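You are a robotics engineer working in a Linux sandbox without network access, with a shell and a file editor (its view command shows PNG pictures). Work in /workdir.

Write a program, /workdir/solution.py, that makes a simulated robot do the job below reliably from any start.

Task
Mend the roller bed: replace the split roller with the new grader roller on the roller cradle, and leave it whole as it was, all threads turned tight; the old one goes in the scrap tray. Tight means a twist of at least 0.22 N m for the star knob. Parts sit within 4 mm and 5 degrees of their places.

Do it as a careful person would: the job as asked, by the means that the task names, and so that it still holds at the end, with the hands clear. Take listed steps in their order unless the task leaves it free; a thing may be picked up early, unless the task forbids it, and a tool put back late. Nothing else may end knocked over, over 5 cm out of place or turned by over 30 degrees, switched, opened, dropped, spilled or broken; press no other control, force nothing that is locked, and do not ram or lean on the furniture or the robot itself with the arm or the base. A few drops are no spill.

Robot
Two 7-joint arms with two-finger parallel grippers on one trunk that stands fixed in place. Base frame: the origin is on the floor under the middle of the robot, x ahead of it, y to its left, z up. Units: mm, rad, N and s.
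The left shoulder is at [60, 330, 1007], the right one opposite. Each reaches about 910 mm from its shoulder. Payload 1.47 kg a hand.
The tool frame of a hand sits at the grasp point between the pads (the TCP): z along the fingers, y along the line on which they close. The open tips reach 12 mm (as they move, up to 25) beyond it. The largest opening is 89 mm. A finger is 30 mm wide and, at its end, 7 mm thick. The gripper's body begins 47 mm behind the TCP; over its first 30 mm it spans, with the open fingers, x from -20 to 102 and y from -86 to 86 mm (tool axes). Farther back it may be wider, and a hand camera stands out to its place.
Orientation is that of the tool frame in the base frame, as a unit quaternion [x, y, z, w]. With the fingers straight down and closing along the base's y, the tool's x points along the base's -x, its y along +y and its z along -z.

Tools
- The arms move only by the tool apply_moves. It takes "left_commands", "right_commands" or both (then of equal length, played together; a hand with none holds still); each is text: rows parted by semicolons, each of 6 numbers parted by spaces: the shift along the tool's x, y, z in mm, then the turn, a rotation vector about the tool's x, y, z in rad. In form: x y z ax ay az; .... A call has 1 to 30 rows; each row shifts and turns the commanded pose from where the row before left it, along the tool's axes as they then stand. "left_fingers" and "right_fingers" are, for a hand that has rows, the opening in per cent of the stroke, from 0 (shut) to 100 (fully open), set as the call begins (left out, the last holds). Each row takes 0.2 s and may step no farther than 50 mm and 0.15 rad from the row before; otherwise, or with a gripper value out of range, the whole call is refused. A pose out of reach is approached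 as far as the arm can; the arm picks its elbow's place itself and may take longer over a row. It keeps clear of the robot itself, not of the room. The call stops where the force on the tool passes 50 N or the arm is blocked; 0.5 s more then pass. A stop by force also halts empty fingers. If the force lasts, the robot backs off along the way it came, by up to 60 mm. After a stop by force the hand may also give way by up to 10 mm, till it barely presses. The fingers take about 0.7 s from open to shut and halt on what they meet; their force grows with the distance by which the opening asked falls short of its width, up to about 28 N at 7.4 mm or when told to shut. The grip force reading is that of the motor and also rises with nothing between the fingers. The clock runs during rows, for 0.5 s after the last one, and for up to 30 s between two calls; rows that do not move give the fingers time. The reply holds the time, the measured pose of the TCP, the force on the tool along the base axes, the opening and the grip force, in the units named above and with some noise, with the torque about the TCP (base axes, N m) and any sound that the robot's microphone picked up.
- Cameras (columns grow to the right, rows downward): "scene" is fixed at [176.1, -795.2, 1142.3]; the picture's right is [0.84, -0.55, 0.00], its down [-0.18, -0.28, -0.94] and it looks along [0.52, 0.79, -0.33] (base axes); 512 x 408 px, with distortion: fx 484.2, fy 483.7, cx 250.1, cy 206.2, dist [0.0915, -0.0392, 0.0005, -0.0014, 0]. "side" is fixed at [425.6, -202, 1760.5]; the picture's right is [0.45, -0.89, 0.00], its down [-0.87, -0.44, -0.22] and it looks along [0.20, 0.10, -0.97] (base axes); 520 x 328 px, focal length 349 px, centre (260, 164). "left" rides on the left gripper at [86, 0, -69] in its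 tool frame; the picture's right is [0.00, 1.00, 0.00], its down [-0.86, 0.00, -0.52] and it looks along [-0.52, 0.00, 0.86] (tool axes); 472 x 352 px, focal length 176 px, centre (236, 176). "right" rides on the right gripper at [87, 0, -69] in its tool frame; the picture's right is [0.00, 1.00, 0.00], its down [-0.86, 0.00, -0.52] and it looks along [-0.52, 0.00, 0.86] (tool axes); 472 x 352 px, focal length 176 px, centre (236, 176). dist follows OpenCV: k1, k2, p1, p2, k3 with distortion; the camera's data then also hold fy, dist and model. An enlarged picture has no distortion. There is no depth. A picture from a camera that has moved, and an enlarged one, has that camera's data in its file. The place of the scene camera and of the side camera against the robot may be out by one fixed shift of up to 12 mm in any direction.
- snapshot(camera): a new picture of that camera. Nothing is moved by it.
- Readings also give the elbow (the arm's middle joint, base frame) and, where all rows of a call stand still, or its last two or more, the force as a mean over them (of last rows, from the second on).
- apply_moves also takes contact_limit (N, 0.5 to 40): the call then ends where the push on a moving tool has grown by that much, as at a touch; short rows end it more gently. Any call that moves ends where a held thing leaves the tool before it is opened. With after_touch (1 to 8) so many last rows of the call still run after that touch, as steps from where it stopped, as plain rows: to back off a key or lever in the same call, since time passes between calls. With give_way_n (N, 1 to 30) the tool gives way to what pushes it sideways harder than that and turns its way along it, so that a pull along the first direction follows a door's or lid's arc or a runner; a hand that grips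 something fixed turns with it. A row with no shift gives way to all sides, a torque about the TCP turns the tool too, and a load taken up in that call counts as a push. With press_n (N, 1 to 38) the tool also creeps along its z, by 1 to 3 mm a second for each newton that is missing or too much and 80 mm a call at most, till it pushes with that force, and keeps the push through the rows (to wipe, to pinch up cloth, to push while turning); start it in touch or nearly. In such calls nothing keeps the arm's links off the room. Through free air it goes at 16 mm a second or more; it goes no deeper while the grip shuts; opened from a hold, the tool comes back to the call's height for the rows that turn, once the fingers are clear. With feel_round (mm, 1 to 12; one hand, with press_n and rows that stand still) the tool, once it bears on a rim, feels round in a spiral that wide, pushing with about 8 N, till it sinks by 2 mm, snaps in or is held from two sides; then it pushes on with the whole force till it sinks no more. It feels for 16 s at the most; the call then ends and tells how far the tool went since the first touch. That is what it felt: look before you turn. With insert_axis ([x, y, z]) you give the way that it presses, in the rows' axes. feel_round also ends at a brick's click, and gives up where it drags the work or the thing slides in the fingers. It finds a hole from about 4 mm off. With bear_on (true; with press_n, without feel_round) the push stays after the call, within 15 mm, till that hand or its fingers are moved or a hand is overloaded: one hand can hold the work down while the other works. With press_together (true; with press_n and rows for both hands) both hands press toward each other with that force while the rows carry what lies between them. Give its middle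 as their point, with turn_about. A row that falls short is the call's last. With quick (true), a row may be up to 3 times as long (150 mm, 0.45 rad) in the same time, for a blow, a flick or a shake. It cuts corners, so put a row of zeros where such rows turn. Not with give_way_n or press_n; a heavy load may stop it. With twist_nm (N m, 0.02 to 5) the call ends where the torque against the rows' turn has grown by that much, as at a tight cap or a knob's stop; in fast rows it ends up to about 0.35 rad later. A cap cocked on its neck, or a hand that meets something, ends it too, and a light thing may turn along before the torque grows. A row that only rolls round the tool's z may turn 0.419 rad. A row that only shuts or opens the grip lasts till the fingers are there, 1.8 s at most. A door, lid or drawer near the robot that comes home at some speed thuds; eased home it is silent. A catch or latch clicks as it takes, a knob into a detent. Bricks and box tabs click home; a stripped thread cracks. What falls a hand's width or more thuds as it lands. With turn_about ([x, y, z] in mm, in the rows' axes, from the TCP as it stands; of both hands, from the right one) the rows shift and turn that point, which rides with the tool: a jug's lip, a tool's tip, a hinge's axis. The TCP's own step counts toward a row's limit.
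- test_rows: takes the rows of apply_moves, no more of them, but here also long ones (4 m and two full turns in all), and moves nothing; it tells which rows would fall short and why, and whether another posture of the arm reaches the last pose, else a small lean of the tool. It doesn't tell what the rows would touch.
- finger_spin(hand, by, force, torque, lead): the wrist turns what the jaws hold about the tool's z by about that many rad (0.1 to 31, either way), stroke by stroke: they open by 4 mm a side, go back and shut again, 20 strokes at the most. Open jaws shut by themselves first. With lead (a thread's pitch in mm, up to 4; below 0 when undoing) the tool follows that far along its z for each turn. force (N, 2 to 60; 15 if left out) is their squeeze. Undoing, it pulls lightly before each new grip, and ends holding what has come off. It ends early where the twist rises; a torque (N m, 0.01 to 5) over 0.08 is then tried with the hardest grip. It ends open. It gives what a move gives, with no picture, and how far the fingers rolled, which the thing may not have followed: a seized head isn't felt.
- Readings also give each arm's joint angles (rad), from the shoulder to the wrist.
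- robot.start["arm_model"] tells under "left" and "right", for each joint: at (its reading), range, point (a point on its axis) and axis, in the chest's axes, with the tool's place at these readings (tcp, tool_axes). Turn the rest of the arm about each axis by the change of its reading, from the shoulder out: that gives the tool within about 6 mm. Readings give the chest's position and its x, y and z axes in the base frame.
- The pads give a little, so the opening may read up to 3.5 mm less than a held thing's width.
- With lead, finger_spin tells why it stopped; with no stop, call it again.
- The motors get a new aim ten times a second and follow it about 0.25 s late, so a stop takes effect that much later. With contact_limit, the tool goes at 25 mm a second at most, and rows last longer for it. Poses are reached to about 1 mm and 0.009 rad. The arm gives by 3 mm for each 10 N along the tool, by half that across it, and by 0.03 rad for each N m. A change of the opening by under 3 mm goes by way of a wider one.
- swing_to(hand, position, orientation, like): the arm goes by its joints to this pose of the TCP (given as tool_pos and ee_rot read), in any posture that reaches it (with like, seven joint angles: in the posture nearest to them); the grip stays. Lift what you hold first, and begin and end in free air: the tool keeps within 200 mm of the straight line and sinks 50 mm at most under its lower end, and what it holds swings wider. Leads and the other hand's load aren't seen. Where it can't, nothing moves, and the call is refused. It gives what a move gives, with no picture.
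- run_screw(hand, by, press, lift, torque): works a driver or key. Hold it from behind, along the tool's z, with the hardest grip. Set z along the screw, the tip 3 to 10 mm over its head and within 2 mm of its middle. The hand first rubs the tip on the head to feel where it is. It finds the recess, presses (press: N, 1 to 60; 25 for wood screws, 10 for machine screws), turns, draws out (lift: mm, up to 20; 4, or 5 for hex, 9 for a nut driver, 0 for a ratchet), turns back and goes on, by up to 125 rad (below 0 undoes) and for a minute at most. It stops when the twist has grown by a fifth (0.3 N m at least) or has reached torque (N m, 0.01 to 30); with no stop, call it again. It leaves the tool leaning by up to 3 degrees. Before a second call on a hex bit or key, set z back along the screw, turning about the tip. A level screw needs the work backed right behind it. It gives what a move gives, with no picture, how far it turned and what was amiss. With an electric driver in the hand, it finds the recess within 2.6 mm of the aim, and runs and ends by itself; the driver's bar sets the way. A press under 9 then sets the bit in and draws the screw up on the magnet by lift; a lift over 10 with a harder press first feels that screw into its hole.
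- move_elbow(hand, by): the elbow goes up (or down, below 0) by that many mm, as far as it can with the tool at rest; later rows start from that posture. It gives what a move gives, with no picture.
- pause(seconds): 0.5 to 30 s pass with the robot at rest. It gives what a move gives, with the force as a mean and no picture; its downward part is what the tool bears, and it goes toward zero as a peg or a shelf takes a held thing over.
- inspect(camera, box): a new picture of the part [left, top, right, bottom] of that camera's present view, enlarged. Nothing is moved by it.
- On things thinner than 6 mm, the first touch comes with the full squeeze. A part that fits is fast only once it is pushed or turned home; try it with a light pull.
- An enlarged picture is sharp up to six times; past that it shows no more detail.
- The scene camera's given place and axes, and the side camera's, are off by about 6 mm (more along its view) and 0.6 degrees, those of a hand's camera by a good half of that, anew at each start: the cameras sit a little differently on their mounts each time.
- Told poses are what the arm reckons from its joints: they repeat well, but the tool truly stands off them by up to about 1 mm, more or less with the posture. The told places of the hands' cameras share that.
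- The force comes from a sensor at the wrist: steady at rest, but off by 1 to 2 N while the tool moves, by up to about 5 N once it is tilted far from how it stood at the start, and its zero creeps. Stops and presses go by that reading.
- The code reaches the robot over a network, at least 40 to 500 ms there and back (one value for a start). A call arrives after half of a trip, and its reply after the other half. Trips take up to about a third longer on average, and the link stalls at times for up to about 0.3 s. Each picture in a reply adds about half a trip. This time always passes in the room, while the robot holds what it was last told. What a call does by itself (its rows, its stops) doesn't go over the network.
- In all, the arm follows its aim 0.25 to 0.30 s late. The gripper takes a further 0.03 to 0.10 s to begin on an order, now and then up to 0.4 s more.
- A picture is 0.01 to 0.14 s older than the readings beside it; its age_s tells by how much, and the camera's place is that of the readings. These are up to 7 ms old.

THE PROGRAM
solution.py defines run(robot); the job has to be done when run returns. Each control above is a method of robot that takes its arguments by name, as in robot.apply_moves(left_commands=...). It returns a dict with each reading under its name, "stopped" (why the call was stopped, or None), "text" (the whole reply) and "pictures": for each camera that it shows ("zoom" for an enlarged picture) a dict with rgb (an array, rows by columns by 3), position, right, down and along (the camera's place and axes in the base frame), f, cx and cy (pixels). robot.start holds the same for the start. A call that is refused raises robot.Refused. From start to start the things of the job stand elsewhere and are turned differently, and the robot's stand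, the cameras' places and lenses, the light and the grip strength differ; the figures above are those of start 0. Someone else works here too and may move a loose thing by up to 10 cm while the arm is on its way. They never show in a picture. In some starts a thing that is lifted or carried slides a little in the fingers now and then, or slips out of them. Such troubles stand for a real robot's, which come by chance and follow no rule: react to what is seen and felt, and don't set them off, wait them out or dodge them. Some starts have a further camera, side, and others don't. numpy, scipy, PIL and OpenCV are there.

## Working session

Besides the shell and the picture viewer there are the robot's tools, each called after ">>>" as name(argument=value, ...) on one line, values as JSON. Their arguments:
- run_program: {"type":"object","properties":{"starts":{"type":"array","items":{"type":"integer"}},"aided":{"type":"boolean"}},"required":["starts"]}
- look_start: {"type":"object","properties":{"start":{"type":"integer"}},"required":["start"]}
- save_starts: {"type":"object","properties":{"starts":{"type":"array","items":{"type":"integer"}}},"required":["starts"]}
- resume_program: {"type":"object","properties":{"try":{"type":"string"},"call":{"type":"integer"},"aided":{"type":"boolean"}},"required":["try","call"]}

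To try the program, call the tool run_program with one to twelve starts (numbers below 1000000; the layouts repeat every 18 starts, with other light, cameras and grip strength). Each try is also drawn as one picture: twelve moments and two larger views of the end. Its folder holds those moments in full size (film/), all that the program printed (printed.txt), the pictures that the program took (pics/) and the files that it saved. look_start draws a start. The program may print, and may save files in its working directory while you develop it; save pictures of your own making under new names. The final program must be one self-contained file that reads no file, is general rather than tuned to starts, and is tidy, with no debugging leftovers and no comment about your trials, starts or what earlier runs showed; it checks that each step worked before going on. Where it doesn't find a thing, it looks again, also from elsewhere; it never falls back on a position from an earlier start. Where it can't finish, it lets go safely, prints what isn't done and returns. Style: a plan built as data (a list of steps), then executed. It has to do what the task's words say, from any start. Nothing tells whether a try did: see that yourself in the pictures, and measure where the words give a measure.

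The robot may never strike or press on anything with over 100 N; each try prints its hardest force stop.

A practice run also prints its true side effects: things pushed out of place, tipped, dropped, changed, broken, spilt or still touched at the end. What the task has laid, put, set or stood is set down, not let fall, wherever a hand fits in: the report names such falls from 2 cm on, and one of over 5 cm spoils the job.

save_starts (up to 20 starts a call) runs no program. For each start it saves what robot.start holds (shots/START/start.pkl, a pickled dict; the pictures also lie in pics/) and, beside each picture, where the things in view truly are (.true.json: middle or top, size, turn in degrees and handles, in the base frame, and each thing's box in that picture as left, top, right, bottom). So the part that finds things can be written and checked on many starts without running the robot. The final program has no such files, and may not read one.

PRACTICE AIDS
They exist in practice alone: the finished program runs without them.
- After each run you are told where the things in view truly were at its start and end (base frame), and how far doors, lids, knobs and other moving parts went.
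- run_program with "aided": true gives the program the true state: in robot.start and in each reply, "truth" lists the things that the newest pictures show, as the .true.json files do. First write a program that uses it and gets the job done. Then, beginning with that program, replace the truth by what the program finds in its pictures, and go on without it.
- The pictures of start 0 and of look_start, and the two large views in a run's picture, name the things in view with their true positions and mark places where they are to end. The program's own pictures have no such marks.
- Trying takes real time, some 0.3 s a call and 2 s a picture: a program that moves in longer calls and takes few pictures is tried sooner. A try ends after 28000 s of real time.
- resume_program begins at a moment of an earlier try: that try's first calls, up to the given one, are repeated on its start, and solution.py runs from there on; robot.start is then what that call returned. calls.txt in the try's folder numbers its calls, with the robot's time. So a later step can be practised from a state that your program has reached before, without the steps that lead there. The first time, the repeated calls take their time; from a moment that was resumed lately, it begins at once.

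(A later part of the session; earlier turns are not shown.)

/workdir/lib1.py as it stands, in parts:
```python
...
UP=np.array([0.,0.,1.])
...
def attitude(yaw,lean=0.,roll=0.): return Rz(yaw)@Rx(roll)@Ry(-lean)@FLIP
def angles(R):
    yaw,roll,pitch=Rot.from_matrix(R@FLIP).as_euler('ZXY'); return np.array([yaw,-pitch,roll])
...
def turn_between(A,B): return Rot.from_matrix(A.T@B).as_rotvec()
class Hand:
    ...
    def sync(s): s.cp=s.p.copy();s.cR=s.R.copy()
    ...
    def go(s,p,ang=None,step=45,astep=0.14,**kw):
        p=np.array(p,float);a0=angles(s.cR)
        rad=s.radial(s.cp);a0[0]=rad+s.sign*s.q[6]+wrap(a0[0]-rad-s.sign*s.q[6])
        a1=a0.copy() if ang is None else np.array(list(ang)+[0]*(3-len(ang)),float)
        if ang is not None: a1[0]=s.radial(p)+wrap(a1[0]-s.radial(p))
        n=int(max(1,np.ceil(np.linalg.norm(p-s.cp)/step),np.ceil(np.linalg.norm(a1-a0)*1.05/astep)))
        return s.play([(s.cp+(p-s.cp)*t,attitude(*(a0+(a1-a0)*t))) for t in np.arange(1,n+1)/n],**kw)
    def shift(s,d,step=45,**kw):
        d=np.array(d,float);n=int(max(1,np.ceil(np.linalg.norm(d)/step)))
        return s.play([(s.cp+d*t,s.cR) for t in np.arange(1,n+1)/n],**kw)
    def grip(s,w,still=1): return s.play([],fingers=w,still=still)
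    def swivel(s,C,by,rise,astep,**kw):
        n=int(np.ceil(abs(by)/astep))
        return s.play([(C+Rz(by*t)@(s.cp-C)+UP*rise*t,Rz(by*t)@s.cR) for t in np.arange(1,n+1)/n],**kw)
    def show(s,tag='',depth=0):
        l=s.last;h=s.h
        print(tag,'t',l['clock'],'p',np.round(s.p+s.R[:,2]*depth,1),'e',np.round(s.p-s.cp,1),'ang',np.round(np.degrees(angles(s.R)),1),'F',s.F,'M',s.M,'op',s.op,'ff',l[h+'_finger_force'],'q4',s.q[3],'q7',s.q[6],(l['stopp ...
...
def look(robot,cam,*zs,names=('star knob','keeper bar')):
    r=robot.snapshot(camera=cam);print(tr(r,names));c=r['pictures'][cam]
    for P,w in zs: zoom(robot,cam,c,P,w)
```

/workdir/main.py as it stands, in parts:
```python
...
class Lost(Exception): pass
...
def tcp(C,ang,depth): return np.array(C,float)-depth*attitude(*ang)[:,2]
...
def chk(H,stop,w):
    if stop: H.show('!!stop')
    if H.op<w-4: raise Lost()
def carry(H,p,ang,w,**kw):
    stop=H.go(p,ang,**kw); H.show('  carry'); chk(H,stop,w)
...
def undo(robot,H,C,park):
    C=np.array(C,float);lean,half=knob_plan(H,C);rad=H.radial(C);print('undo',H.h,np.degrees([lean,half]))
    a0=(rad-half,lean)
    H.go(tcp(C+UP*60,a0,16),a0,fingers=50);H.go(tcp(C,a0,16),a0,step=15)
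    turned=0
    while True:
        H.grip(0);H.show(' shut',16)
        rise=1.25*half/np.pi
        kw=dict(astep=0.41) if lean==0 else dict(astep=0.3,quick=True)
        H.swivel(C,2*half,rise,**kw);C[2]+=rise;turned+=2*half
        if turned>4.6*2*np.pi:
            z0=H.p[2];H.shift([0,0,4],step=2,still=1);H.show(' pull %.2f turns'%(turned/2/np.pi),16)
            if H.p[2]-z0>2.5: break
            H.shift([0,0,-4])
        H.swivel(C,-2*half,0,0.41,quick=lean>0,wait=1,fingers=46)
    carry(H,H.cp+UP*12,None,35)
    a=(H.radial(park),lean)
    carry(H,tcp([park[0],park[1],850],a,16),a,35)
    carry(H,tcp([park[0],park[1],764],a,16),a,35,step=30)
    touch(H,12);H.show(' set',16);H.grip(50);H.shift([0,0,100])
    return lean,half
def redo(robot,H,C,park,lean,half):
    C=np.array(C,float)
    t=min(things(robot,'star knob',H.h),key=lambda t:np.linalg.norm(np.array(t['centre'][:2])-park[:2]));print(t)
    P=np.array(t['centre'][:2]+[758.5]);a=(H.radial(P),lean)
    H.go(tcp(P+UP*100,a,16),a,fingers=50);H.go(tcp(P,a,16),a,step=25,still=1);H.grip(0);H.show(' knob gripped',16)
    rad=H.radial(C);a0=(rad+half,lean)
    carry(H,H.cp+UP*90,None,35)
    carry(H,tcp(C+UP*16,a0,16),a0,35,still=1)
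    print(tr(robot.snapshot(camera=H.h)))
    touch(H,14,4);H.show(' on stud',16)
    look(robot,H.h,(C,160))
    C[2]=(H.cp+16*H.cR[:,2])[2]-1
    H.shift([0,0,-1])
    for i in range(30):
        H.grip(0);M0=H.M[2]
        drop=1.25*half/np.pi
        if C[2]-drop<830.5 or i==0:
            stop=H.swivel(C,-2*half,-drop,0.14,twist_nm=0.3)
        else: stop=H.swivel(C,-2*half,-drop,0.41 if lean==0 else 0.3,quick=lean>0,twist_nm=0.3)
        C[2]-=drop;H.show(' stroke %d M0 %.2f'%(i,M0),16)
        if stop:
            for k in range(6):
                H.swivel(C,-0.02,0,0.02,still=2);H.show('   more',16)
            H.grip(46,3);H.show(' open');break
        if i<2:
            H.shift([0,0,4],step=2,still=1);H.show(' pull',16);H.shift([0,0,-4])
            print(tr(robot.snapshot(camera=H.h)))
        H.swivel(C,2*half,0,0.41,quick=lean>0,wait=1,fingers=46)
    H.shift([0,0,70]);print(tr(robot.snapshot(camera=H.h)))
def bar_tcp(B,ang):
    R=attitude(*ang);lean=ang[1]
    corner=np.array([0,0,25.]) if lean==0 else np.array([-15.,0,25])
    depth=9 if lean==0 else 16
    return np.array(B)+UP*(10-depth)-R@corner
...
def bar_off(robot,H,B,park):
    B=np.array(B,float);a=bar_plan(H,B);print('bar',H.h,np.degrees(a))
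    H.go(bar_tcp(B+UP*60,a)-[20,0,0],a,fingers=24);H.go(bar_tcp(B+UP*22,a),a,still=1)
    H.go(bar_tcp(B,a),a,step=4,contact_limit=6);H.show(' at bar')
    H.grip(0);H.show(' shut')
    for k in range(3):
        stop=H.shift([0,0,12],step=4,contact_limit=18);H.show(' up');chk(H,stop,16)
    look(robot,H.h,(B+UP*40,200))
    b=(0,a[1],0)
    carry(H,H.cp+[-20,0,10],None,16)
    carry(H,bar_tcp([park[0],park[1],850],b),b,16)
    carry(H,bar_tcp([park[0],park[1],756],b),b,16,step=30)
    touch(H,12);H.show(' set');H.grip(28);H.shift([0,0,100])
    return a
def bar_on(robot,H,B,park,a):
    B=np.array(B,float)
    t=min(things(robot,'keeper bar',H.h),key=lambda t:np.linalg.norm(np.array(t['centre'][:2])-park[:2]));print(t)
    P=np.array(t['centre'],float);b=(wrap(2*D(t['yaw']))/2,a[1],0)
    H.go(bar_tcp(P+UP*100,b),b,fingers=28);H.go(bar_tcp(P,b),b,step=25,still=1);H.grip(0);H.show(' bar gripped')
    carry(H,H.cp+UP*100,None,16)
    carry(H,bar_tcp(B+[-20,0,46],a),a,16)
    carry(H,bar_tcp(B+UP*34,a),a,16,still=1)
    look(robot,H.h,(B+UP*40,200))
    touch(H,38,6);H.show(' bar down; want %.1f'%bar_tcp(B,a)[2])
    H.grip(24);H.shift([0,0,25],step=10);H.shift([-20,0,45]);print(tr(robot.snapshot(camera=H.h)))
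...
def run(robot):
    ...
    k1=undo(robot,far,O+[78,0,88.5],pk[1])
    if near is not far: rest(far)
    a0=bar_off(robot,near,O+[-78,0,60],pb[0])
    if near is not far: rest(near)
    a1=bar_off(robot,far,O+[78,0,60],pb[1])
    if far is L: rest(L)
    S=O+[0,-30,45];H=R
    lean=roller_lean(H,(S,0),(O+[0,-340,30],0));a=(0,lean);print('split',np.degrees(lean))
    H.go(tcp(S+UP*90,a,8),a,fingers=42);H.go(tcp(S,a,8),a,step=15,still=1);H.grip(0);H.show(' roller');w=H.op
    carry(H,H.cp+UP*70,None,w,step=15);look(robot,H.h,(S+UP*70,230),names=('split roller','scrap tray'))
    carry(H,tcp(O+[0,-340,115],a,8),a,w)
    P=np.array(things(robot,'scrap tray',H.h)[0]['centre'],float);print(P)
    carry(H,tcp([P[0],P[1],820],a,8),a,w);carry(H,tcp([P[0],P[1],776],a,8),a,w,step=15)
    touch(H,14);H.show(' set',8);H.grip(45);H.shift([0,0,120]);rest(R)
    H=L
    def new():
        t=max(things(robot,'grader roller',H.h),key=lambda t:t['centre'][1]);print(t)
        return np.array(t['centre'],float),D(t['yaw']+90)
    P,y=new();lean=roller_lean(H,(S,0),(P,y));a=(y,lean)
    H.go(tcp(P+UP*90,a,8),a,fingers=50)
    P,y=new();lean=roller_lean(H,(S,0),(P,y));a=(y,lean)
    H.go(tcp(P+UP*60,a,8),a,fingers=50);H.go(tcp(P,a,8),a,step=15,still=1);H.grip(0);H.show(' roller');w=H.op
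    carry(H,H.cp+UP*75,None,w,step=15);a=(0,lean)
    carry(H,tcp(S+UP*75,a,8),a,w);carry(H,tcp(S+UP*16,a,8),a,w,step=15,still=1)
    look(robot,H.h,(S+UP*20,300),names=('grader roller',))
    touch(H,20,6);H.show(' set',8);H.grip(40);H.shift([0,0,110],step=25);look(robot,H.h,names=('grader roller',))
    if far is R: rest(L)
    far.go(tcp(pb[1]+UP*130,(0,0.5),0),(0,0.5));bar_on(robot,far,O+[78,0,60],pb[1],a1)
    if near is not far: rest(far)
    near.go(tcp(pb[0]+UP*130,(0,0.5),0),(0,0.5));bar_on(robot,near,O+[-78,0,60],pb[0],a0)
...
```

```bash
cd /workdir; ls runs; cat runs/008*/printed.txt | cut -c1-260
```

```text
002_start0
003_start0
004_start0
005_start0
006_start14
007_start14
008_start0
008_start14
[670. -50. 740.]
undo right [  0. 150.]
 shut t 19.2 p [592.4 -50.1 827. ] e [ 0.4 -0.1 -1.5] ang [-122.3   -0.1   -0.1] F [ 0.39 -0.31  0.17] M [ 0.01 -0.05  0.03] op 35.3 ff 27.9 q4 1.621 q7 2.505 
 shut t 27.7 p [592.3 -49.8 828.8] e [ 0.3  0.2 -0.7] ang [-122.4   -0.1    0.1] F [-0.14 -0.27 -0.24] M [-0.06 -0.17 -0.03] op 35.6 ff 28.2 q4 1.621 q7 2.503 
 shut t 36.8 p [592.4 -49.9 830.3] e [ 0.5  0.1 -0.3] ang [-122.1    0.2   -0.1] F [-0.29 -0.56  1.42] M [ 0.01 -0.01  0.01] op 36.0 ff 27.6 q4 1.611 q7 2.496 
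 shut t 45.7 p [592.  -50.5 831.1] e [ 0.  -0.5 -0.5] ang [-122.4   -0.2   -0. ] F [ 0.04 -0.18 -0.19] M [ 0.02 -0.02  0.  ] op 35.3 ff 27.8 q4 1.623 q7 2.505 
 shut t 54.2 p [592.3 -49.9 832.6] e [ 0.3  0.2 -0.1] ang [-122.5    0.2    0.1] F [ 0.57 -0.16  0.12] M [-0.02 -0.01 -0.01] op 35.6 ff 27.6 q4 1.613 q7 2.508 
 shut t 62.8 p [592.5 -49.8 833.8] e [0.5 0.2 0.1] ang [-122.4   -0.     0. ] F [ 0.29 -0.14 -0.05] M [-0.04  0.01 -0.01] op 36.0 ff 27.5 q4 1.613 q7 2.501 
 pull 5.00 turns t 67.5 p [592.9 -50.1 834.7] e [ 0.8 -0.1 -4. ] ang [177.9  -0.3  -0. ] F [ 5.1  0.7 -7.4] M [ 0.07 -0.11  0.01] op 36.0 ff 28.3 q4 1.604 q7 -2.337 
 shut t 73.7 p [592.3 -50.  834.9] e [0.3 0.  0.2] ang [-122.2   -0.1   -0.1] F [ 0.68 -0.59 -0.14] M [ 0.02 -0.06 -0.01] op 35.3 ff 28.5 q4 1.614 q7 2.505 
 pull 5.83 turns t 78.5 p [592.4 -50.3 835.8] e [ 0.3 -0.4 -4. ] ang [177.8  -0.3  -0.2] F [ 5.4  0.8 -7.3] M [ 0.04 -0.12 -0.01] op 35.3 ff 27.6 q4 1.607 q7 -2.344 
 shut t 84.6 p [592.4 -50.1 836.3] e [0.4 0.  0.5] ang [-122.2    0.3   -0. ] F [ 0.17 -0.21 -0.22] M [ 0.   -0.02 -0.02] op 36.0 ff 27.8 q4 1.609 q7 2.505 
 pull 6.67 turns t 91.2 p [591.6 -49.8 841.4] e [-0.4  0.2  0.6] ang [177.8  -0.    0. ] F [-0.3 -0.1 -0.5] M [ 0.   -0.04 -0.01] op 36.0 ff 27.4 q4 1.597 q7 -2.353 
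  carry t 92.2 p [591.7 -50.  869.1] e [-0.3  0.   0.3] ang [177.8  -0.    0. ] F [ 0.3 -0.2 -0.5] M [0.02 0.05 0.01] op 36.0 ff 27.4 q4 1.585 q7 -2.36 
  carry t 98.2 p [ 610.8 -500.   867.6] e [0.8 0.  1.6] ang [-17.1   0.   -0.2] F [ 0.2  0.1 -0.2] M [-0.01  0.02 -0.01] op 36.0 ff 27.4 q4 1.73 q7 -0.01 
  carry t 99.6 p [ 610.7 -499.7  780.9] e [0.7 0.3 0.9] ang [-17.2   0.2  -0.1] F [ 0.  -0.1  0.1] M [ 0.01  0.   -0.01] op 36.0 ff 28.0 q4 1.787 q7 0.002 
 set t 101.1 p [ 610.5 -499.7  759.1] e [0.5 0.3 0. ] ang [-17.2   0.1  -0.1] F [ 0.2 -0.3 -0.2] M [0.04 0.02 0.  ] op 36.0 ff 28.3 q4 1.787 q7 0.002 stopped in row 4 (right hand): the force on the tool changed by as much as was asked; the commanded pose now l
undo right [30. 70.]
 shut t 111.5 p [747.8 -49.9 828.1] e [-0.1  0.1 -0.4] ang [-48.   29.9  -0.1] F [ 0.   -0.7   0.11] M [0.02 0.05 0.01] op 36.0 ff 28.0 q4 0.803 q7 1.522 
 shut t 119.5 p [747.9 -49.9 829.5] e [-0.1  0.2  0.5] ang [-47.8  30.2  -0.2] F [-1.33 -1.39  0.29] M [ 0.05  0.05 -0.01] op 35.6 ff 27.4 q4 0.815 q7 1.396 
 shut t 126.8 p [747.7 -49.4 829.9] e [-0.2  0.7  0.5] ang [-48.1  29.9  -0.2] F [-0.98 -1.07  0.44] M [ 0.01  0.06 -0.02] op 35.3 ff 27.7 q4 0.798 q7 1.395 
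 shut t 133.7 p [747.3 -49.  831.1] e [-0.6  1.1  1.1] ang [-48.2  30.1  -0.3] F [-2.09 -1.64  0.65] M [-0.01  0.03 -0.01] op 36.0 ff 27.8 q4 0.796 q7 1.398 
 shut t 141.4 p [747.6 -49.4 832.1] e [-0.3  0.6  1.7] ang [-48.1  29.8  -0. ] F [-2.43 -1.8   0.69] M [-0.04  0.06 -0.02] op 36.0 ff 28.3 q4 0.805 q7 1.372 
 shut t 148.3 p [747.9 -49.8 832.9] e [-0.   0.3  2. ] ang [-48.3  29.9  -0.1] F [-3.26 -2.65  1.57] M [ 0.    0.03 -0.02] op 35.3 ff 28.4 q4 0.794 q7 1.368 
 shut t 155.9 p [746.6 -48.2 833.8] e [-1.2  1.9  2.4] ang [-48.3  29.8  -0.4] F [-7.47 -3.42  2.12] M [ 0.    0.01 -0.08] op 35.6 ff 27.7 q4 0.777 q7 1.363 
 shut t 163.6 p [746.8 -48.2 834.7] e [-1.   1.9  2.8] ang [-48.2  29.9  -0.4] F [-5.22 -3.04  2.47] M [-0.16  0.16 -0.09] op 36.0 ff 27.9 q4 0.78 q7 1.358 
 shut t 170.9 p [746.9 -48.6 835.4] e [-0.9  1.5  3.1] ang [-48.3  29.8  -0.4] F [-4.29 -2.93  1.68] M [-0.15  0.19 -0.1 ] op 35.6 ff 28.1 q4 0.775 q7 1.354 
 shut t 178.3 p [746.3 -48.1 835.9] e [-1.5  2.1  3. ] ang [-48.8  30.1  -0.4] F [-7.69 -4.22  2.38] M [-0.02 -0.01 -0.13] op 35.6 ff 28.5 q4 0.763 q7 1.363 
 shut t 185.5 p [746.6 -47.9 837. ] e [-1.2  2.2  3.7] ang [-48.7  29.8  -0.4] F [-7.2  -3.89  2.35] M [-0.01  0.07 -0.12] op 35.6 ff 28.2 q4 0.756 q7 1.354 
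 shut t 192.6 p [746.3 -47.8 838.5] e [-1.5  2.4  4.7] ang [-48.7  30.   -0.3] F [-8.06 -4.33  3.09] M [-0.17  0.13 -0.13] op 35.3 ff 28.0 q4 0.759 q7 1.354 
 pull 4.67 turns t 196.7 p [748.5 -52.4 838.6] e [ 0.5 -2.3  0.3] ang [91.6 29.4  0.5] F [-7.  -9.9 -2.2] M [-0.25  0.1   0.  ] op 35.3 ff 27.6 q4 0.789 q7 -1.375 
 shut t 202.1 p [746.9 -48.4 839. ] e [-0.9  1.8  4.6] ang [-48.7  30.1  -0.4] F [-8.06 -5.22  3.33] M [-0.1   0.06 -0.11] op 35.6 ff 27.8 q4 0.754 q7 1.353 
 pull 5.06 turns t 206.3 p [748.5 -51.3 839.4] e [ 0.5 -1.1  0.7] ang [91.6 29.2  0.5] F [-6.1 -9.6 -1.5] M [-0.3   0.17 -0.02] op 35.3 ff 28.3 q4 0.784 q7 -1.372 
 shut t 212.2 p [746.  -47.1 839.5] e [-1.8  3.1  4.7] ang [-48.8  29.9  -0.6] F [-10.77  -5.64   3.7 ] M [-0.16  0.14 -0.17] op 35.6 ff 27.8 q4 0.738 q7 1.353 
 pull 5.44 turns t 216.3 p [748.1 -52.6 839.8] e [ 0.1 -2.4  0.6] ang [91.5 29.3  0.4] F [ -6.8 -11.5  -1.2] M [-0.27  0.18  0.05] op 35.6 ff 27.5 q4 0.798 q7 -1.377 
 shut t 221.8 p [745.1 -46.4 840.7] e [-2.6  3.8  5.4] ang [-48.9  29.9  -0.5] F [-10.27  -4.72   3.56] M [-0.27  0.27 -0.2 ] op 35.6 ff 28.0 q4 0.731 q7 1.353 
 pull 5.83 turns t 226.0 p [748.2 -53.2 840.9] e [ 0.3 -3.   1.3] ang [91.4 29.1  0.7] F [ -6.7 -13.   -1. ] M [-0.3   0.15  0.05] op 35.6 ff 28.3 q4 0.784 q7 -1.374 
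 shut t 231.8 p [746.1 -47.7 841.2] e [-1.6  2.5  5.5] ang [-49.   29.8  -0.8] F [-11.87  -7.65   4.43] M [-0.18  0.11 -0.18] op 35.6 ff 28.0 q4 0.702 q7 1.349 
 pull 6.22 turns t 235.8 p [748.7 -51.5 842. ] e [ 0.7 -1.3  1.9] ang [91.5 29.2  0.4] F [ -6.9 -11.3  -0.8] M [-0.41  0.11  0.01] op 35.3 ff 27.9 q4 0.782 q7 -1.375 
 shut t 241.3 p [746.3 -47.7 842.1] e [-1.4  2.5  5.9] ang [-48.9  29.9  -0.8] F [-10.85  -7.43   4.57] M [-0.24  0.14 -0.16] op 35.6 ff 27.5 q4 0.709 q7 1.347 
 pull 6.61 turns t 245.5 p [748.8 -51.6 842.9] e [ 0.7 -1.4  2.3] ang [91.2 29.3  0.3] F [ -6.8 -12.1   0.1] M [-0.44  0.07 -0.01] op 35.3 ff 28.3 q4 0.801 q7 -1.374 
 shut t 251.4 p [745.2 -46.3 842.1] e [-2.5  3.9  5.4] ang [-49.   29.9  -0.8] F [-13.26  -7.68   4.04] M [-0.2   0.25 -0.22] op 36.0 ff 27.9 q4 0.716 q7 1.347 
 pull 7.00 turns t 255.6 p [748.7 -51.4 844. ] e [ 0.7 -1.2  2.9] ang [91.5 29.3  0.5] F [ -7.8 -13.8   0.2] M [-0.37  0.16  0.02] op 36.0 ff 28.1 q4 0.773 q7 -1.379 
 shut t 261.6 p [744.4 -45.5 843. ] e [-3.3  4.7  5.8] ang [-49.   29.8  -0.8] F [-12.58  -7.25   3.66] M [-0.24  0.4  -0.23] op 35.3 ff 27.7 q4 0.698 q7 1.347 
 pull 7.39 turns t 265.8 p [748.7 -40.5 846.9] e [0.6 9.5 5.1] ang [91.5 30.1  0. ] F [-0.5  0.1 -0.7] M [ 0.01 -0.05 -0.04] op 35.3 ff 27.5 q4 0.78 q7 -1.377 
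  carry t 266.9 p [748.7 -48.5 872.2] e [0.4 9.5 4.6] ang [91.5 30.2  0.1] F [-0.6  0.  -0.8] M [ 0.02 -0.05 -0.04] op 35.3 ff 27.4 q4 0.764 q7 -1.37 
  carry t 269.5 p [534.1 -82.2 868.9] e [-0.7 11.4  5. ] ang [26.  30.   0.2] F [-0.5  0.2 -0.8] M [-0.01 -0.06 -0.01] op 35.3 ff 27.9 q4 2.421 q7 0.07 
  carry t 270.9 p [535.7 -81.7 783.3] e [ 0.9 11.9  5.4] ang [26.  30.   0.1] F [-0.1 -0.2 -0.1] M [-0.01  0.02  0.02] op 35.3 ff 27.8 q4 2.41 q7 0.077 
 set t 272.3 p [542.8 -78.3 767.5] e [ 0.8 11.8  3.5] ang [26.1 29.9  0.1] F [-0.4 -0.2  0.2] M [-0.02 -0.04  0.  ] op 35.3 ff 27.6 q4 2.409 q7 0.075 stopped in row 3 (right hand): the force on the tool changed by as much as was asked; the commanded pose now l
bar right [90.  0.  0.]
 at bar t 281.0 p [593.  -38.8 829.4] e [ 1.  11.2  3.4] ang [89.4  0.2  0.2] F [-0.2 -0.1 -0.1] M [ 0.   -0.02  0.  ] op 24.5 ff 0.0 q4 1.6 q7 -0.993 
 shut t 282.2 p [592.7 -38.7 829.4] e [ 0.7 11.3  3.4] ang [89.5  0.2  0.2] F [-0.81 -0.17  0.16] M [0.06 0.03 0.12] op 16.1 ff 28.0 q4 1.6 q7 -0.995 
 up t 283.6 p [593.  -39.  840.8] e [ 1.  11.   2.8] ang [89.4  0.3  0.2] F [ 0.2  0.2 -2.5] M [-0.03  0.02 -0.01] op 16.1 ff 27.6 q4 1.593 q7 -0.995 
 up t 285.0 p [592.9 -39.1 853.3] e [ 0.9 10.9  3.3] ang [89.4  0.2  0.1] F [-0.2  0.1 -2.3] M [ 0.   -0.03 -0.01] op 16.1 ff 27.9 q4 1.583 q7 -0.997 
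 up t 286.4 p [593.1 -39.  865.2] e [ 1.1 11.   3.2] ang [89.4  0.3  0.2] F [-0.1  0.3 -2.3] M [-0.04 -0.02  0.  ] op 16.1 ff 27.8 q4 1.569 q7 -0.998 
[('keeper bar', [593.0, -50.0, 836.0], -90.0, 0), ('keeper bar', [747.0, -50.0, 800.0], -90.0, 0), ('star knob', [611.0, -499.0, 752.0], -44.0, 0), ('star knob', [544.0, -77.0, 752.0], 39.0, 0)]
  carry t 288.2 p [573.2 -39.2 875.3] e [ 1.2 10.8  3.3] ang [89.4  0.3  0.2] F [ 0.   0.1 -2.2] M [-0.01  0.01  0.  ] op 16.1 ff 27.9 q4 1.651 q7 -0.984 
  carry t 291.6 p [ 669.4 -220.3  878.4] e [-0.6  9.7  2.4] ang [-0.5 -0.   0.2] F [-0.3  0.  -2.2] M [-0.02 -0.06  0.  ] op 16.1 ff 28.2 q4 1.487 q7 0.129 
  carry t 293.3 p [ 669.3 -219.4  784.1] e [-0.7 10.6  2.1] ang [-0.3 -0.1  0.3] F [-0.3  0.2 -2.3] M [-0.05 -0.06 -0.01] op 16.1 ff 28.4 q4 1.559 q7 0.119 
 set t 295.1 p [ 670.  -219.5  779.5] e [ 0.  10.5  0. ] ang [-0.3 -0.   0.3] F [ 0.   0.  -1.4] M [-0.01 -0.11  0.01] op 16.1 ff 27.6 q4 1.557 q7 0.119 stopped in row 5 (right hand): the force on the tool changed by as much as was asked; the commanded pose no
bar right [90. 30.  0.]
 at bar t 304.3 p [749.4 -39.7 823.8] e [1.4 9.8 0.6] ang [89.4 30.3 -0.1] F [-0.5  0.  -0.3] M [ 0.01 -0.05 -0.04] op 23.6 ff 0.0 q4 0.845 q7 -1.393 
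 shut t 305.5 p [748.9 -39.4 824. ] e [ 0.9 10.1  0.8] ang [89.6 30.3  0. ] F [-1.61  0.05  0.02] M [0.01 0.   0.04] op 16.1 ff 28.0 q4 0.843 q7 -1.395 
 up t 306.9 p [749.1 -40.1 834.6] e [ 1.1  9.4 -0.6] ang [89.4 30.3 -0.1] F [-0.6  0.3 -2.8] M [ 0.01 -0.07 -0.05] op 16.1 ff 27.8 q4 0.846 q7 -1.386 
 up t 308.3 p [749.  -39.8 847.6] e [1.  9.7 0.4] ang [89.4 30.3 -0.1] F [-0.4  0.2 -2.8] M [ 0.04 -0.06 -0.05] op 16.1 ff 27.4 q4 0.836 q7 -1.375 
 up t 309.7 p [749.5 -40.  859.9] e [1.5 9.5 0.7] ang [89.4 30.3 -0.1] F [-0.3  0.1 -2.4] M [ 0.02 -0.03 -0.03] op 16.1 ff 27.7 q4 0.815 q7 -1.367 
[('keeper bar', [658.0, -219.0, 750.0], 180.0, 0), ('keeper bar', [749.0, -51.0, 836.0], -90.0, 1), ('star knob', [611.0, -499.0, 752.0], -44.0, 0), ('star knob', [544.0, -77.0, 752.0], 39.0, 0)]
  carry t 311.4 p [728.6 -39.1 867.8] e [ 0.6 10.4 -1.4] ang [89.4 30.3  0.1] F [-0.7  0.2 -2.9] M [ 0.04 -0.06 -0.05] op 16.1 ff 27.6 q4 1.037 q7 -1.372 
  carry t 314.6 p [ 669.5 -267.8  873.1] e [-1.  10.2 -0.1] ang [-0.5 30.1  0.3] F [ 0.2  0.3 -2.4] M [-0.06 -0.02 -0.02] op 16.1 ff 27.2 q4 2.114 q7 0.026 
  carry t 316.2 p [ 669.8 -267.2  779.2] e [-0.7 10.8  0. ] ang [-0.6 30.1  0.1] F [-0.1 -0.1 -2. ] M [ 0.01 -0.03  0.02] op 16.1 ff 28.0 q4 2.107 q7 -0.026 
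 set t 317.8 p [ 670.3 -267.4  773.9] e [-0.2 10.6  0. ] ang [-0.6 30.3  0.1] F [-0.2  0.  -0.7] M [-0.02 -0.15  0.03] op 16.1 ff 27.9 q4 2.103 q7 -0.028 stopped in row 4 (right hand): the force on the tool changed by as much as was asked; the commanded pose n
split 0.0
 roller t 326.9 p [672.5 -79.2 793.2] e [2.5 0.8 0.2] ang [-0.8 -0.5 -0.3] F [-1.16 -7.06  0.56] M [-0.1   0.07  0.24] op 29.4 ff 27.3 q4 1.264 q7 0.314 
  carry t 329.4 p [671.2 -69.6 863.7] e [ 1.2 10.4  0.7] ang [-0.5 -0.   0.3] F [-0.2  0.3 -2. ] M [-0.06 -0.03  0.01] op 29.4 ff 27.5 q4 1.204 q7 0.33 
[('split roller', [670.0, -70.0, 856.0], 88.0, 103), ('scrap tray', None, -90.0, None), ('scrap tray', [670.0, -390.0, 760.0], -90.0, 0)]
  carry t 333.1 p [ 668.6 -378.8  863.2] e [-1.4 11.2  0.2] ang [-0.5 -0.   0.3] F [-0.3  0.1 -2.2] M [-0.03 -0.05  0.  ] op 29.4 ff 27.4 q4 1.55 q7 -0.197 
[ 670. -390.  760.]
  carry t 335.2 p [ 668.9 -379.9  828.8] e [-1.1 10.1  0.8] ang [-0.5 -0.   0.3] F [-0.3  0.1 -2.3] M [-0.04 -0.04  0.  ] op 29.4 ff 27.9 q4 1.58 q7 -0.208 
  carry t 337.4 p [ 668.6 -379.6  783.9] e [-1.4 10.4 -0.1] ang [-0.5 -0.1  0.3] F [-0.2 -0.2 -2. ] M [ 0.02 -0.04  0.01] op 29.4 ff 27.7 q4 1.6 q7 -0.22 
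 set t 339.4 p [ 668.3 -379.7  768.4] e [-1.7 10.3 -0. ] ang [-0.5 -0.1  0.3] F [-0.1  0.1 -1.9] M [-0.03 -0.02  0.01] op 29.4 ff 27.5 q4 1.6 q7 -0.222 stopped in row 6 (right hand): the force on the tool changed by as much as was asked; the commanded pose now
{'name': 'grader roller', 'centre': [736.0, 220.0, 785.0], 'size': [50.0, 176.0, 50.0], 'yaw': -90.0, 'tilt': 11, 'foot_top_z': [756.0, 815.0]}
{'name': 'grader roller', 'centre': [736.0, 220.0, 785.0], 'size': [50.0, 176.0, 50.0], 'yaw': -90.0, 'tilt': 11, 'foot_top_z': [756.0, 815.0]}
 roller t 353.8 p [734.5 218.8 792.8] e [-0.1 -1.2 -0.1] ang [-0.4  9.8 -0.1] F [0.03 0.37 0.  ] M [-0.01  0.13  0.03] op 29.1 ff 27.4 q4 1.415 q7 0.117 
  carry t 355.6 p [733.8 218.4 866.4] e [-0.8 -1.6 -1.5] ang [-0.3  9.6  0. ] F [ 0.1  0.1 -2.8] M [-0.01  0.01  0.01] op 29.1 ff 28.1 q4 1.374 q7 0.124 
  carry t 358.6 p [668.6 -80.2 867.6] e [-0.  -0.2 -0.3] ang [-0.4  9.8 -0.1] F [ 0.   0.3 -2.4] M [-0.06  0.    0.  ] op 29.1 ff 27.7 q4 0.876 q7 0.616 
  carry t 361.2 p [667.  -81.4 809. ] e [-1.6 -1.4  0.1] ang [-0.4  9.8 -0.1] F [-0.1  0.2 -2.6] M [-0.04 -0.02 -0.01] op 29.1 ff 28.2 q4 0.953 q7 0.628 
[('grader roller', [670.0, 40.0, 785.0], -90.0, 0), ('grader roller', [670.0, -21.0, 785.0], -90.0, 11), ('grader roller', [668.0, -82.0, 802.0], -90.0, 11), ('grader roller', [670.0, -140.0, 785.0], -90.0, 0)]
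 set t 364.4 p [668.7 -80.3 784.9] e [-1.3 -0.3  0. ] ang [-0.2  9.9  0. ] F [-0.1  0.7 -0.8] M [-0.01  0.14  0.02] op 29.1 ff 28.2 q4 0.962 q7 0.63 stopped in row 8 (left hand): the force on the tool changed by as much as was asked; the commanded pose now li
[('grader roller', [670.0, 40.0, 785.0], -90.0, 0), ('grader roller', [670.0, -21.0, 785.0], -90.0, 11), ('grader roller', [669.0, -81.0, 785.0], -90.0, 11), ('grader roller', [670.0, -140.0, 785.0], -90.0, 0)]
{'name': 'keeper bar', 'centre': [659.0, -267.0, 750.0], 'size': [250.0, 16.0, 20.0], 'yaw': 180.0, 'tilt': 0, 'foot_top_z': [740.0, 760.0]}
 bar gripped t 380.3 p [ 663.9 -254.4  785.7] e [ 4.4 12.6 12.5] ang [-0.3 31.2  0.3] F [-1.39 -1.11 14.65] M [ 0.25 -0.07  0.08] op 3.7 ff 21.1 q4 2.142 q7 0.195 
  carry t 382.0 p [ 658.8 -257.7  873. ] e [-0.7  9.3 -0.2] ang [-0.4 30.   0.2] F [-0.1 -0.7 -1.8] M [ 0.07 -0.01  0.07] op 3.1 ff 25.3 q4 2.154 q7 0.194 
Traceback (most recent call last):
  File "solution.py", line 221, in run
    far.go(tcp(pb[1]+UP*130,(0,0.5),0),(0,0.5));bar_on(robot,far,O+[78,0,60],pb[1],a1)
                                                ~~~~~~^^^^^^^^^^^^^^^^^^^^^^^^^^^^^^^^
  File "solution.py", line 172, in bar_on
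    carry(H,H.cp+UP*100,None,16)
    ~~~~~^^^^^^^^^^^^^^^^^^^^^^^
  File "solution.py", line 89, in carry
    stop=H.go(p,ang,**kw); H.show('  carry'); chk(H,stop,w)
                                              ~~~^^^^^^^^^^
  File "solution.py", line 87, in chk
    if H.op<w-4: raise Lost()
                 ^^^^^^^^^^^^
<run_path>.Lost
[670.   0. 740.]
undo right [  0. 150.]
 shut t 17.1 p [591.8  -0.  828.4] e [-0.1  0.  -0.1] ang [-118.     0.2   -0.1] F [ 0.3   0.03 -0.01] M [-0.01  0.   -0.02] op 35.7 ff 27.9 q4 1.477 q7 2.506 
 shut t 24.9 p [591.9   0.2 829.6] e [-0.1  0.1  0.1] ang [-118.3   -0.2   -0.1] F [-0.05  0.07  0.05] M [0.   0.03 0.  ] op 35.7 ff 28.1 q4 1.484 q7 2.501 
 shut t 33.3 p [592.1   0.6 830.9] e [0.1 0.6 0.3] ang [-118.2   -0.     0.2] F [ 0.18  0.05 -0.08] M [-0.02 -0.01 -0.03] op 36.0 ff 27.4 q4 1.48 q7 2.508 
 shut t 42.0 p [591.7   0.1 832.2] e [-0.2  0.1  0.6] ang [-118.2    0.2   -0.3] F [ 0.13  0.01 -0.1 ] M [-0.03  0.    0.  ] op 35.7 ff 28.1 q4 1.471 q7 2.499 
 shut t 51.9 p [591.5  -0.1 833.2] e [-0.5 -0.1  0.5] ang [-118.     0.1    0.1] F [ 0.04 -0.07 -0.08] M [ 0.    0.01 -0.01] op 35.7 ff 28.1 q4 1.48 q7 2.503 
 shut t 62.0 p [591.8   0.  836. ] e [-0.2  0.   2.3] ang [-118.2   -0.1   -0.1] F [ 0.11 -0.02  0.09] M [-0.02  0.02  0.  ] op 36.0 ff 27.7 q4 1.471 q7 2.515 
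 pull 5.00 turns t 66.4 p [591.8   0.1 837. ] e [-0.2  0.1 -1.7] ang [-177.8   -0.1   -0.1] F [ 2.7  1.7 -4.6] M [ 0.03 -0.08  0.03] op 36.0 ff 27.7 q4 1.461 q7 -2.339 
 shut t 72.4 p [591.7  -0.4 835.9] e [-0.3 -0.5  1.2] ang [-118.3   -0.2   -0.1] F [ 0.36 -0.15 -0.01] M [-0.02 -0.01  0.01] op 35.7 ff 27.6 q4 1.48 q7 2.503 
 pull 5.83 turns t 76.8 p [591.3   0.2 837. ] e [-0.7  0.2 -2.8] ang [-178.1    0.1    0.1] F [ 2.6  1.9 -7. ] M [ 0.01 -0.05  0.02] op 35.7 ff 27.9 q4 1.456 q7 -2.332 
 shut t 82.8 p [591.6   0.  837.1] e [-0.5 -0.   1.3] ang [-118.2   -0.1    0.2] F [-0.01 -0.14 -0.09] M [-0.01  0.03  0.02] op 35.7 ff 27.8 q4 1.478 q7 2.512 
 pull 6.67 turns t 87.2 p [590.9   0.2 842.9] e [-1.2  0.2  2.1] ang [-178.2   -0.2    0. ] F [ 0.1  0.2 -0.4] M [-0.04  0.01  0.  ] op 35.7 ff 27.9 q4 1.459 q7 -2.339 
  carry t 88.0 p [590.9   0.5 869.7] e [-1.1  0.5  0.9] ang [-178.2   -0.1    0. ] F [ 0.1  0.1 -0.5] M [-0.02  0.01  0.  ] op 35.7 ff 27.8 q4 1.445 q7 -2.344 
  carry t 93.8 p [ 610.1 -450.2  867.8] e [ 0.1 -0.2  1.8] ang [-12.1  -0.1   0.2] F [ 0.1  0.1 -0.2] M [-0.01  0.01  0.  ] op 35.7 ff 27.3 q4 1.791 q7 0.005 
  carry t 95.0 p [ 610.2 -450.3  783. ] e [ 0.2 -0.3  3. ] ang [-12.5   0.2   0. ] F [ 0.3 -0.1  0.2] M [0.01 0.04 0.  ] op 35.7 ff 27.7 q4 1.85 q7 0.019 
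 set t 96.7 p [ 610.1 -450.1  759.6] e [ 0.1 -0.1  0. ] ang [-12.5   0.1   0. ] F [-0.1  0.   0.3] M [ 0.01  0.   -0.01] op 35.7 ff 28.1 q4 1.85 q7 0.021 stopped in row 5 (right hand): the force on the tool changed by as much as was asked; the commanded pose n
undo left [30. 60.]
 shut t 106.7 p [748.   -0.7 828.9] e [-0.1 -0.7  0.4] ang [-85.8  30.    0.3] F [ 1.53 -0.37  0.94] M [ 0.09  0.26 -0.14] op 35.7 ff 28.0 q4 0.846 q7 -1.332 
 shut t 113.0 p [747.9  -0.1 829.2] e [-0.1 -0.1  0.3] ang [-85.6  29.9   0.1] F [ 2.41 -0.16  0.65] M [ 0.1   0.23 -0.14] op 36.0 ff 27.2 q4 0.846 q7 -1.316 
 shut t 118.7 p [747.8  -0.1 831.2] e [-0.3 -0.2  1.9] ang [-85.5  29.9   0.1] F [3.42 0.01 1.64] M [ 0.1   0.27 -0.15] op 35.1 ff 28.0 q4 0.85 q7 -1.314 
 shut t 125.1 p [747.8  -0.7 831. ] e [-0.3 -0.7  1.2] ang [-85.6  30.1   0.2] F [ 5.9  -1.77  0.59] M [ 0.13  0.3  -0.13] op 36.0 ff 27.6 q4 0.859 q7 -1.306 
 shut t 131.3 p [747.8  -0.2 831.4] e [-0.3 -0.2  1.2] ang [-85.5  30.1   0.4] F [ 7.02 -1.35  0.49] M [ 0.08  0.32 -0.12] op 35.7 ff 28.1 q4 0.871 q7 -1.299 
 shut t 137.1 p [747.9  -0.7 832.8] e [-0.3 -0.7  2.2] ang [-85.3  30.2   0.4] F [ 7.06 -2.04  0.46] M [ 0.1   0.27 -0.12] op 35.7 ff 28.1 q4 0.878 q7 -1.286 
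 shut t 142.9 p [747.9  -0.2 833.2] e [-0.3 -0.2  2.2] ang [-85.3  30.    0.5] F [ 5.84 -0.6   0.45] M [ 0.12  0.   -0.11] op 35.1 ff 27.7 q4 0.878 q7 -1.281 
 shut t 148.7 p [747.8   0.5 833.8] e [-0.4  0.5  2.4] ang [-85.4  30.    0.5] F [ 6.28 -0.6   0.48] M [ 0.14  0.03 -0.07] op 35.7 ff 27.9 q4 0.881 q7 -1.274 
 shut t 154.9 p [747.4   0.4 835. ] e [-0.8  0.4  3.1] ang [-85.4  30.    0.6] F [ 9.05 -1.17  0.72] M [ 0.17  0.   -0.05] op 35.1 ff 27.8 q4 0.887 q7 -1.271 
 shut t 160.7 p [747.6  -0.1 835.2] e [-0.6 -0.1  2.9] ang [-85.3  30.3   0.7] F [ 9.27 -1.44  0.56] M [ 0.1  -0.02 -0.06] op 35.1 ff 28.0 q4 0.892 q7 -1.269 
 shut t 166.8 p [747.7  -0.1 836.5] e [-0.6 -0.1  3.8] ang [-85.2  30.3   0.8] F [11.04 -1.95  0.55] M [ 0.12 -0.03 -0.08] op 36.0 ff 28.4 q4 0.904 q7 -1.264 
 shut t 173.2 p [747.7  -0.1 836.7] e [-0.6 -0.1  3.6] ang [-85.2  30.2   0.9] F [13.01 -1.7  -0.18] M [ 0.17 -0.06 -0.03] op 35.1 ff 28.2 q4 0.909 q7 -1.26 
 shut t 179.7 p [747.6  -0.8 836.8] e [-0.7 -0.7  3.2] ang [-85.4  30.4   0.9] F [16.18 -2.2  -0.31] M [ 0.06 -0.03  0.  ] op 35.7 ff 27.2 q4 0.908 q7 -1.264 
 shut t 185.9 p [747.7   0.2 837.8] e [-0.6  0.2  3.8] ang [-85.2  30.4   0.9] F [16.12 -1.   -0.72] M [ 0.07 -0.13 -0.04] op 35.1 ff 27.6 q4 0.913 q7 -1.265 
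 pull 4.67 turns t 189.2 p [747.2  -0.4 838.1] e [-1.  -0.5 -0.3] ang [34.4 30.7 -0.1] F [19.7  0.1 -4.2] M [ 0.05 -0.53 -0.17] op 35.7 ff 27.7 q4 0.873 q7 1.176 
 shut t 194.0 p [747.6  -0.8 837.2] e [-0.7 -0.8  2.8] ang [-85.2  30.3   1. ] F [18.68 -2.3  -1.8 ] M [ 0.1  -0.14  0.02] op 35.7 ff 27.6 q4 0.908 q7 -1.25 
 pull 5.00 turns t 197.2 p [746.9  -0.7 837.4] e [-1.2 -0.7 -1.4] ang [34.1 30.5 -0.1] F [23.7 -1.3 -4.7] M [ 0.05 -0.62 -0.16] op 35.1 ff 27.7 q4 0.878 q7 1.185 
 shut t 202.3 p [747.4   0.8 838.7] e [-0.9  0.8  3.9] ang [-85.1  30.4   0.8] F [17.25 -1.06 -0.84] M [0.25 0.17 0.  ] op 35.7 ff 27.8 q4 0.913 q7 -1.234 
 pull 5.33 turns t 205.5 p [746.5  -0.9 838.9] e [-1.7 -0.9 -0.3] ang [34.1 30.6 -0.3] F [25.3 -2.3 -5.8] M [ 0.03 -0.65 -0.16] op 35.1 ff 28.1 q4 0.89 q7 1.194 
 shut t 210.6 p [747.4   0.9 839.1] e [-1.   0.9  3.9] ang [-85.   30.2   1.2] F [18.97 -1.34 -0.95] M [ 0.17 -0.08  0.05] op 35.7 ff 27.5 q4 0.93 q7 -1.223 
 pull 5.67 turns t 213.8 p [746.3  -1.  839.1] e [-1.8 -1.  -0.5] ang [34.3 30.3 -0.4] F [25.8 -3.7 -7.2] M [-0.03 -0.67 -0.2 ] op 35.1 ff 27.5 q4 0.887 q7 1.204 
 shut t 218.9 p [747.4   2.7 838.9] e [-1.   2.7  3.3] ang [-84.6  30.2   0.8] F [17.66  1.13 -0.98] M [0.17 0.09 0.02] op 35.7 ff 28.2 q4 0.929 q7 -1.208 
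 pull 6.00 turns t 222.2 p [745.4  -1.7 839.2] e [-2.7 -1.7 -0.9] ang [34.  30.4 -0.2] F [26.8 -4.8 -7.1] M [ 0.1  -0.38 -0.21] op 35.7 ff 27.6 q4 0.892 q7 1.21 
 shut t 227.4 p [747.3   3.  839.6] e [-1.1  3.   3.5] ang [-84.5  30.1   1. ] F [18.9   0.92 -1.37] M [ 0.11 -0.02  0.11] op 35.7 ff 27.9 q4 0.941 q7 -1.201 
 pull 6.33 turns t 230.6 p [744.9  -1.8 840. ] e [-3.3 -1.8 -0.5] ang [33.9 30.4 -0.3] F [26.  -4.9 -5.8] M [ 0.07 -0.42 -0.25] op 35.7 ff 27.9 q4 0.901 q7 1.216 
 shut t 235.8 p [747.3   1.5 838.7] e [-1.1  1.6  2.2] ang [-84.7  30.5   0.8] F [23.22 -1.72 -3.  ] M [0.14 0.17 0.08] op 35.7 ff 28.1 q4 0.935 q7 -1.199 
 pull 6.67 turns t 239.0 p [744.8  -2.  839.2] e [-3.4 -1.9 -1.7] ang [33.8 30.3 -0.5] F [28.4 -5.1 -5.7] M [ 0.1  -0.35 -0.23] op 35.1 ff 27.6 q4 0.908 q7 1.222 
 shut t 244.5 p [747.3   2.8 839.5] e [-1.2  2.8  2.6] ang [-84.2  30.2   1. ] F [21.35  0.13 -2.86] M [ 0.17 -0.17  0.1 ] op 36.0 ff 27.9 q4 0.953 q7 -1.187 
 pull 7.00 turns t 247.7 p [743.9  -2.4 839.6] e [-4.3 -2.3 -1.7] ang [33.8 30.4 -0.5] F [26.5 -4.8 -5.3] M [-0.04 -0.48 -0.26] op 36.0 ff 27.5 q4 0.915 q7 1.229 
 shut t 252.8 p [747.    3.3 840.9] e [-1.4  3.3  3.6] ang [-84.3  30.4   1. ] F [20.32  1.07 -2.12] M [ 0.1  -0.01  0.12] op 35.1 ff 27.8 q4 0.948 q7 -1.187 
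 pull 7.33 turns t 256.0 p [744.4  -2.1 841. ] e [-3.8 -2.  -0.7] ang [33.9 30.4 -0.6] F [25.4 -4.9 -5.1] M [ 0.2  -0.44 -0.26] op 35.1 ff 27.8 q4 0.915 q7 1.23 
 shut t 260.8 p [747.1   2.6 839.9] e [-1.4  2.7  2.2] ang [-84.1  30.5   1. ] F [25.14 -1.6  -5.04] M [0.19 0.09 0.13] op 35.7 ff 28.1 q4 0.956 q7 -1.182 
 pull 7.67 turns t 264.3 p [744.1  -2.4 840.3] e [-4.  -2.3 -1.8] ang [34.1 30.2 -0.5] F [26.6 -5.  -6.7] M [ 0.02 -0.43 -0.3 ] op 35.1 ff 28.0 q4 0.908 q7 1.234 
 shut t 269.8 p [747.3   3.3 839.8] e [-1.2  3.3  1.7] ang [-84.1  30.2   1. ] F [24.45 -0.52 -4.56] M [ 0.21 -0.31  0.15] op 35.7 ff 27.8 q4 0.955 q7 -1.178 
 pull 8.00 turns t 273.0 p [743.8  -2.6 840.1] e [-4.4 -2.5 -2.5] ang [33.9 30.2 -0.6] F [28.2 -5.2 -6.7] M [-0.05 -0.55 -0.29] op 35.7 ff 27.8 q4 0.916 q7 1.236 
 shut t 278.6 p [747.3   3.6 840.2] e [-1.2  3.6  1.6] ang [-84.2  30.2   1. ] F [27.96 -1.59 -4.03] M [0.2  0.15 0.17] op 35.7 ff 27.2 q4 0.958 q7 -1.176 
 pull 8.33 turns t 281.8 p [743.7  -2.8 840.2] e [-4.5 -2.7 -2.8] ang [33.8 30.3 -0.6] F [32.8 -7.2 -7.4] M [ 0.03 -0.53 -0.33] op 35.7 ff 27.8 q4 0.929 q7 1.237 
 shut t 286.9 p [746.7   5.6 841. ] e [-1.8  5.5  2.1] ang [-83.9  29.8   1. ] F [24.58  1.01 -3.49] M [0.14 0.08 0.22] op 35.7 ff 27.9 q4 0.962 q7 -1.169 
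 pull 8.67 turns t 290.1 p [742.   -3.9 841.3] e [-6.1 -3.8 -2.1] ang [34.  30.2 -0.5] F [25.9 -6.4 -6.9] M [-0.08 -0.55 -0.31] op 35.1 ff 27.7 q4 0.916 q7 1.243 
 shut t 295.7 p [746.6   6.9 841.8] e [-2.   6.8  2.5] ang [-83.6  29.8   1.1] F [23.96  3.15 -2.09] M [0.17 0.17 0.24] op 35.1 ff 28.0 q4 0.979 q7 -1.161 
 pull 9.00 turns t 298.9 p [740.3  -4.8 841.9] e [-7.9 -4.7 -1.9] ang [33.8 30.2 -0.6] F [24.6 -7.6 -6.3] M [ 0.05 -0.31 -0.36] op 35.1 ff 27.8 q4 0.934 q7 1.244 
 shut t 304.0 p [746.4   8.2 844.2] e [-2.2  8.1  4.5] ang [-83.6  29.9   1.4] F [19.43  5.98 -1.58] M [ 0.27 -0.16  0.19] op 33.6 ff 27.9 q4 0.99 q7 -1.164 
 pull 9.33 turns t 307.6 p [733.   -6.3 854. ] e [-15.1  -6.2   9.9] ang [34.4 29.9 -0.5] F [-0.7  0.6 -1.4] M [-0.05 -0.22 -0.03] op 0.0 ff 22.6 q4 0.949 q7 1.248 
  carry t 308.4 p [726.1 -10.4 879.5] e [-15.3  -5.9   9.5] ang [34.5 29.9 -0.4] F [-0.9  0.5 -1.3] M [-0.07 -0.25 -0.04] op 0.0 ff 22.4 q4 0.937 q7 1.241 
Traceback (most recent call last):
  File "solution.py", line 194, in run
    k1=undo(robot,far,O+[78,0,88.5],pk[1])
  File "solution.py", line 107, in undo
    carry(H,H.cp+UP*12,None,35)
    ~~~~~^^^^^^^^^^^^^^^^^^^^^^
  File "solution.py", line 89, in carry
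    stop=H.go(p,ang,**kw); H.show('  carry'); chk(H,stop,w)
                                              ~~~^^^^^^^^^^
  File "solution.py", line 87, in chk
    if H.op<w-4: raise Lost()
                 ^^^^^^^^^^^^
<run_path>.Lost
```

```bash
cd /workdir; python3 - <<'E'
s=open('lib1.py').read()
s=s.replace("    def shift(s,d,","""    def arrive(s,p,ang=None,tol=0.7,**kw):
        ang=angles(s.cR) if ang is None else ang
        stop=s.go(p,ang,still=1,**kw)
        for k in range(3):
            if stop: return stop
            s.sync()
            if np.linalg.norm(s.p-p)<tol and np.linalg.norm(turn_between(s.R,attitude(*ang)))<0.006: return
            if k<2: stop=s.go(p,ang)
    def shift(s,d,""")
open('lib1.py','w').write(s)
s=open('main.py').read()
s=s.replace("H.go(tcp(C+UP*60,a0,16),a0,fingers=50);H.go(tcp(C,a0,16),a0,step=15)","H.arrive(tcp(C+UP*40,a0,16),a0,fingers=50,tol=3);H.go(tcp(C,a0,16),a0,step=15,still=1)")
s=s.replace("H.grip(0);H.show(' shut',16)","H.sync();H.go(tcp(C,a0,16),a0,fingers=0,still=2)")
s=s.replace("if turned>4.6*2*np.pi:","if turned>5.6*2*np.pi:")
s=s.replace("H.swivel(C,-2*half,0,0.41,quick=lean>0,wait=1,fingers=46)","H.swivel(C,-2*half,0,0.41,quick=lean>0,wait=1,still=1,fingers=46)")
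s=s.replace("H.swivel(C,2*half,0,0.41,quick=lean>0,wait=1,fingers=46)","H.swivel(C,2*half,0,0.41,quick=lean>0,wait=1,still=1,fingers=46)")
s=s.replace("stop=H.go(p,ang,**kw); H.show('  carry'); chk(H,stop,w)","stop=H.arrive(p,ang,**kw) if fine else H.go(p,ang,**kw);chk(H,stop,w)").replace("def carry(H,p,ang,w,**kw)","def carry(H,p,ang,w,fine=False,**kw)")
s=s.replace("a0,35,still=1)","a0,35,fine=True)").replace("a,16,still=1)","a,16,fine=True)").replace("step=15,still=1)\n    look(robot,H.h,(S+UP*20","step=15,fine=True)\n    look(robot,H.h,(S+UP*20")
s=s.replace("H.go(tcp(P+UP*100,a,16),a,fingers=50);H.go(tcp(P,a,16),a,step=25,still=1)","H.arrive(tcp(P+UP*60,a,16),a,fingers=50,tol=3);H.arrive(tcp(P,a,16),a,step=25)")
s=s.replace("H.go(bar_tcp(B+UP*22,a),a,still=1)","H.arrive(bar_tcp(B+UP*22,a),a)")
s=s.replace("H.go(bar_tcp(P+UP*100,b),b,fingers=28);H.go(bar_tcp(P,b),b,step=25,still=1)","H.arrive(bar_tcp(P+UP*60,b),b,fingers=28,tol=3);H.arrive(bar_tcp(P,b),b,step=25)")
s=s.replace("H.go(tcp(S+UP*90,a,8),a,fingers=42);H.go(tcp(S,a,8),a,step=15,still=1)","H.arrive(tcp(S+UP*70,a,8),a,fingers=42,tol=3);H.arrive(tcp(S,a,8),a,step=15)")
s=s.replace("H.go(tcp(P+UP*60,a,8),a,fingers=50);H.go(tcp(P,a,8),a,step=15,still=1)","H.arrive(tcp(P+UP*60,a,8),a,fingers=50,tol=3);H.arrive(tcp(P,a,8),a,step=15)")
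s=s.replace("        H.grip(0);M0=H.M[2]\n","        if i: H.sync();H.go(tcp(C,a0,16),a0,fingers=0,still=2)\n        M0=H.M[2]\n")
s=s.replace("H.show(' up');","")
s=s.replace("    if H.op<w-4: raise Lost()","    if H.op<w-4:\n        H.show('LOST');print(H.last['text'][-400:]);H.r.pause(seconds=2);look(H.r,H.h,names=('star knob','keeper bar','split roller','grader roller'));raise Lost()")
open('main.py','w').write(s)
E
cat lib1.py main.py > solution.py
```

```text
(no output)
```

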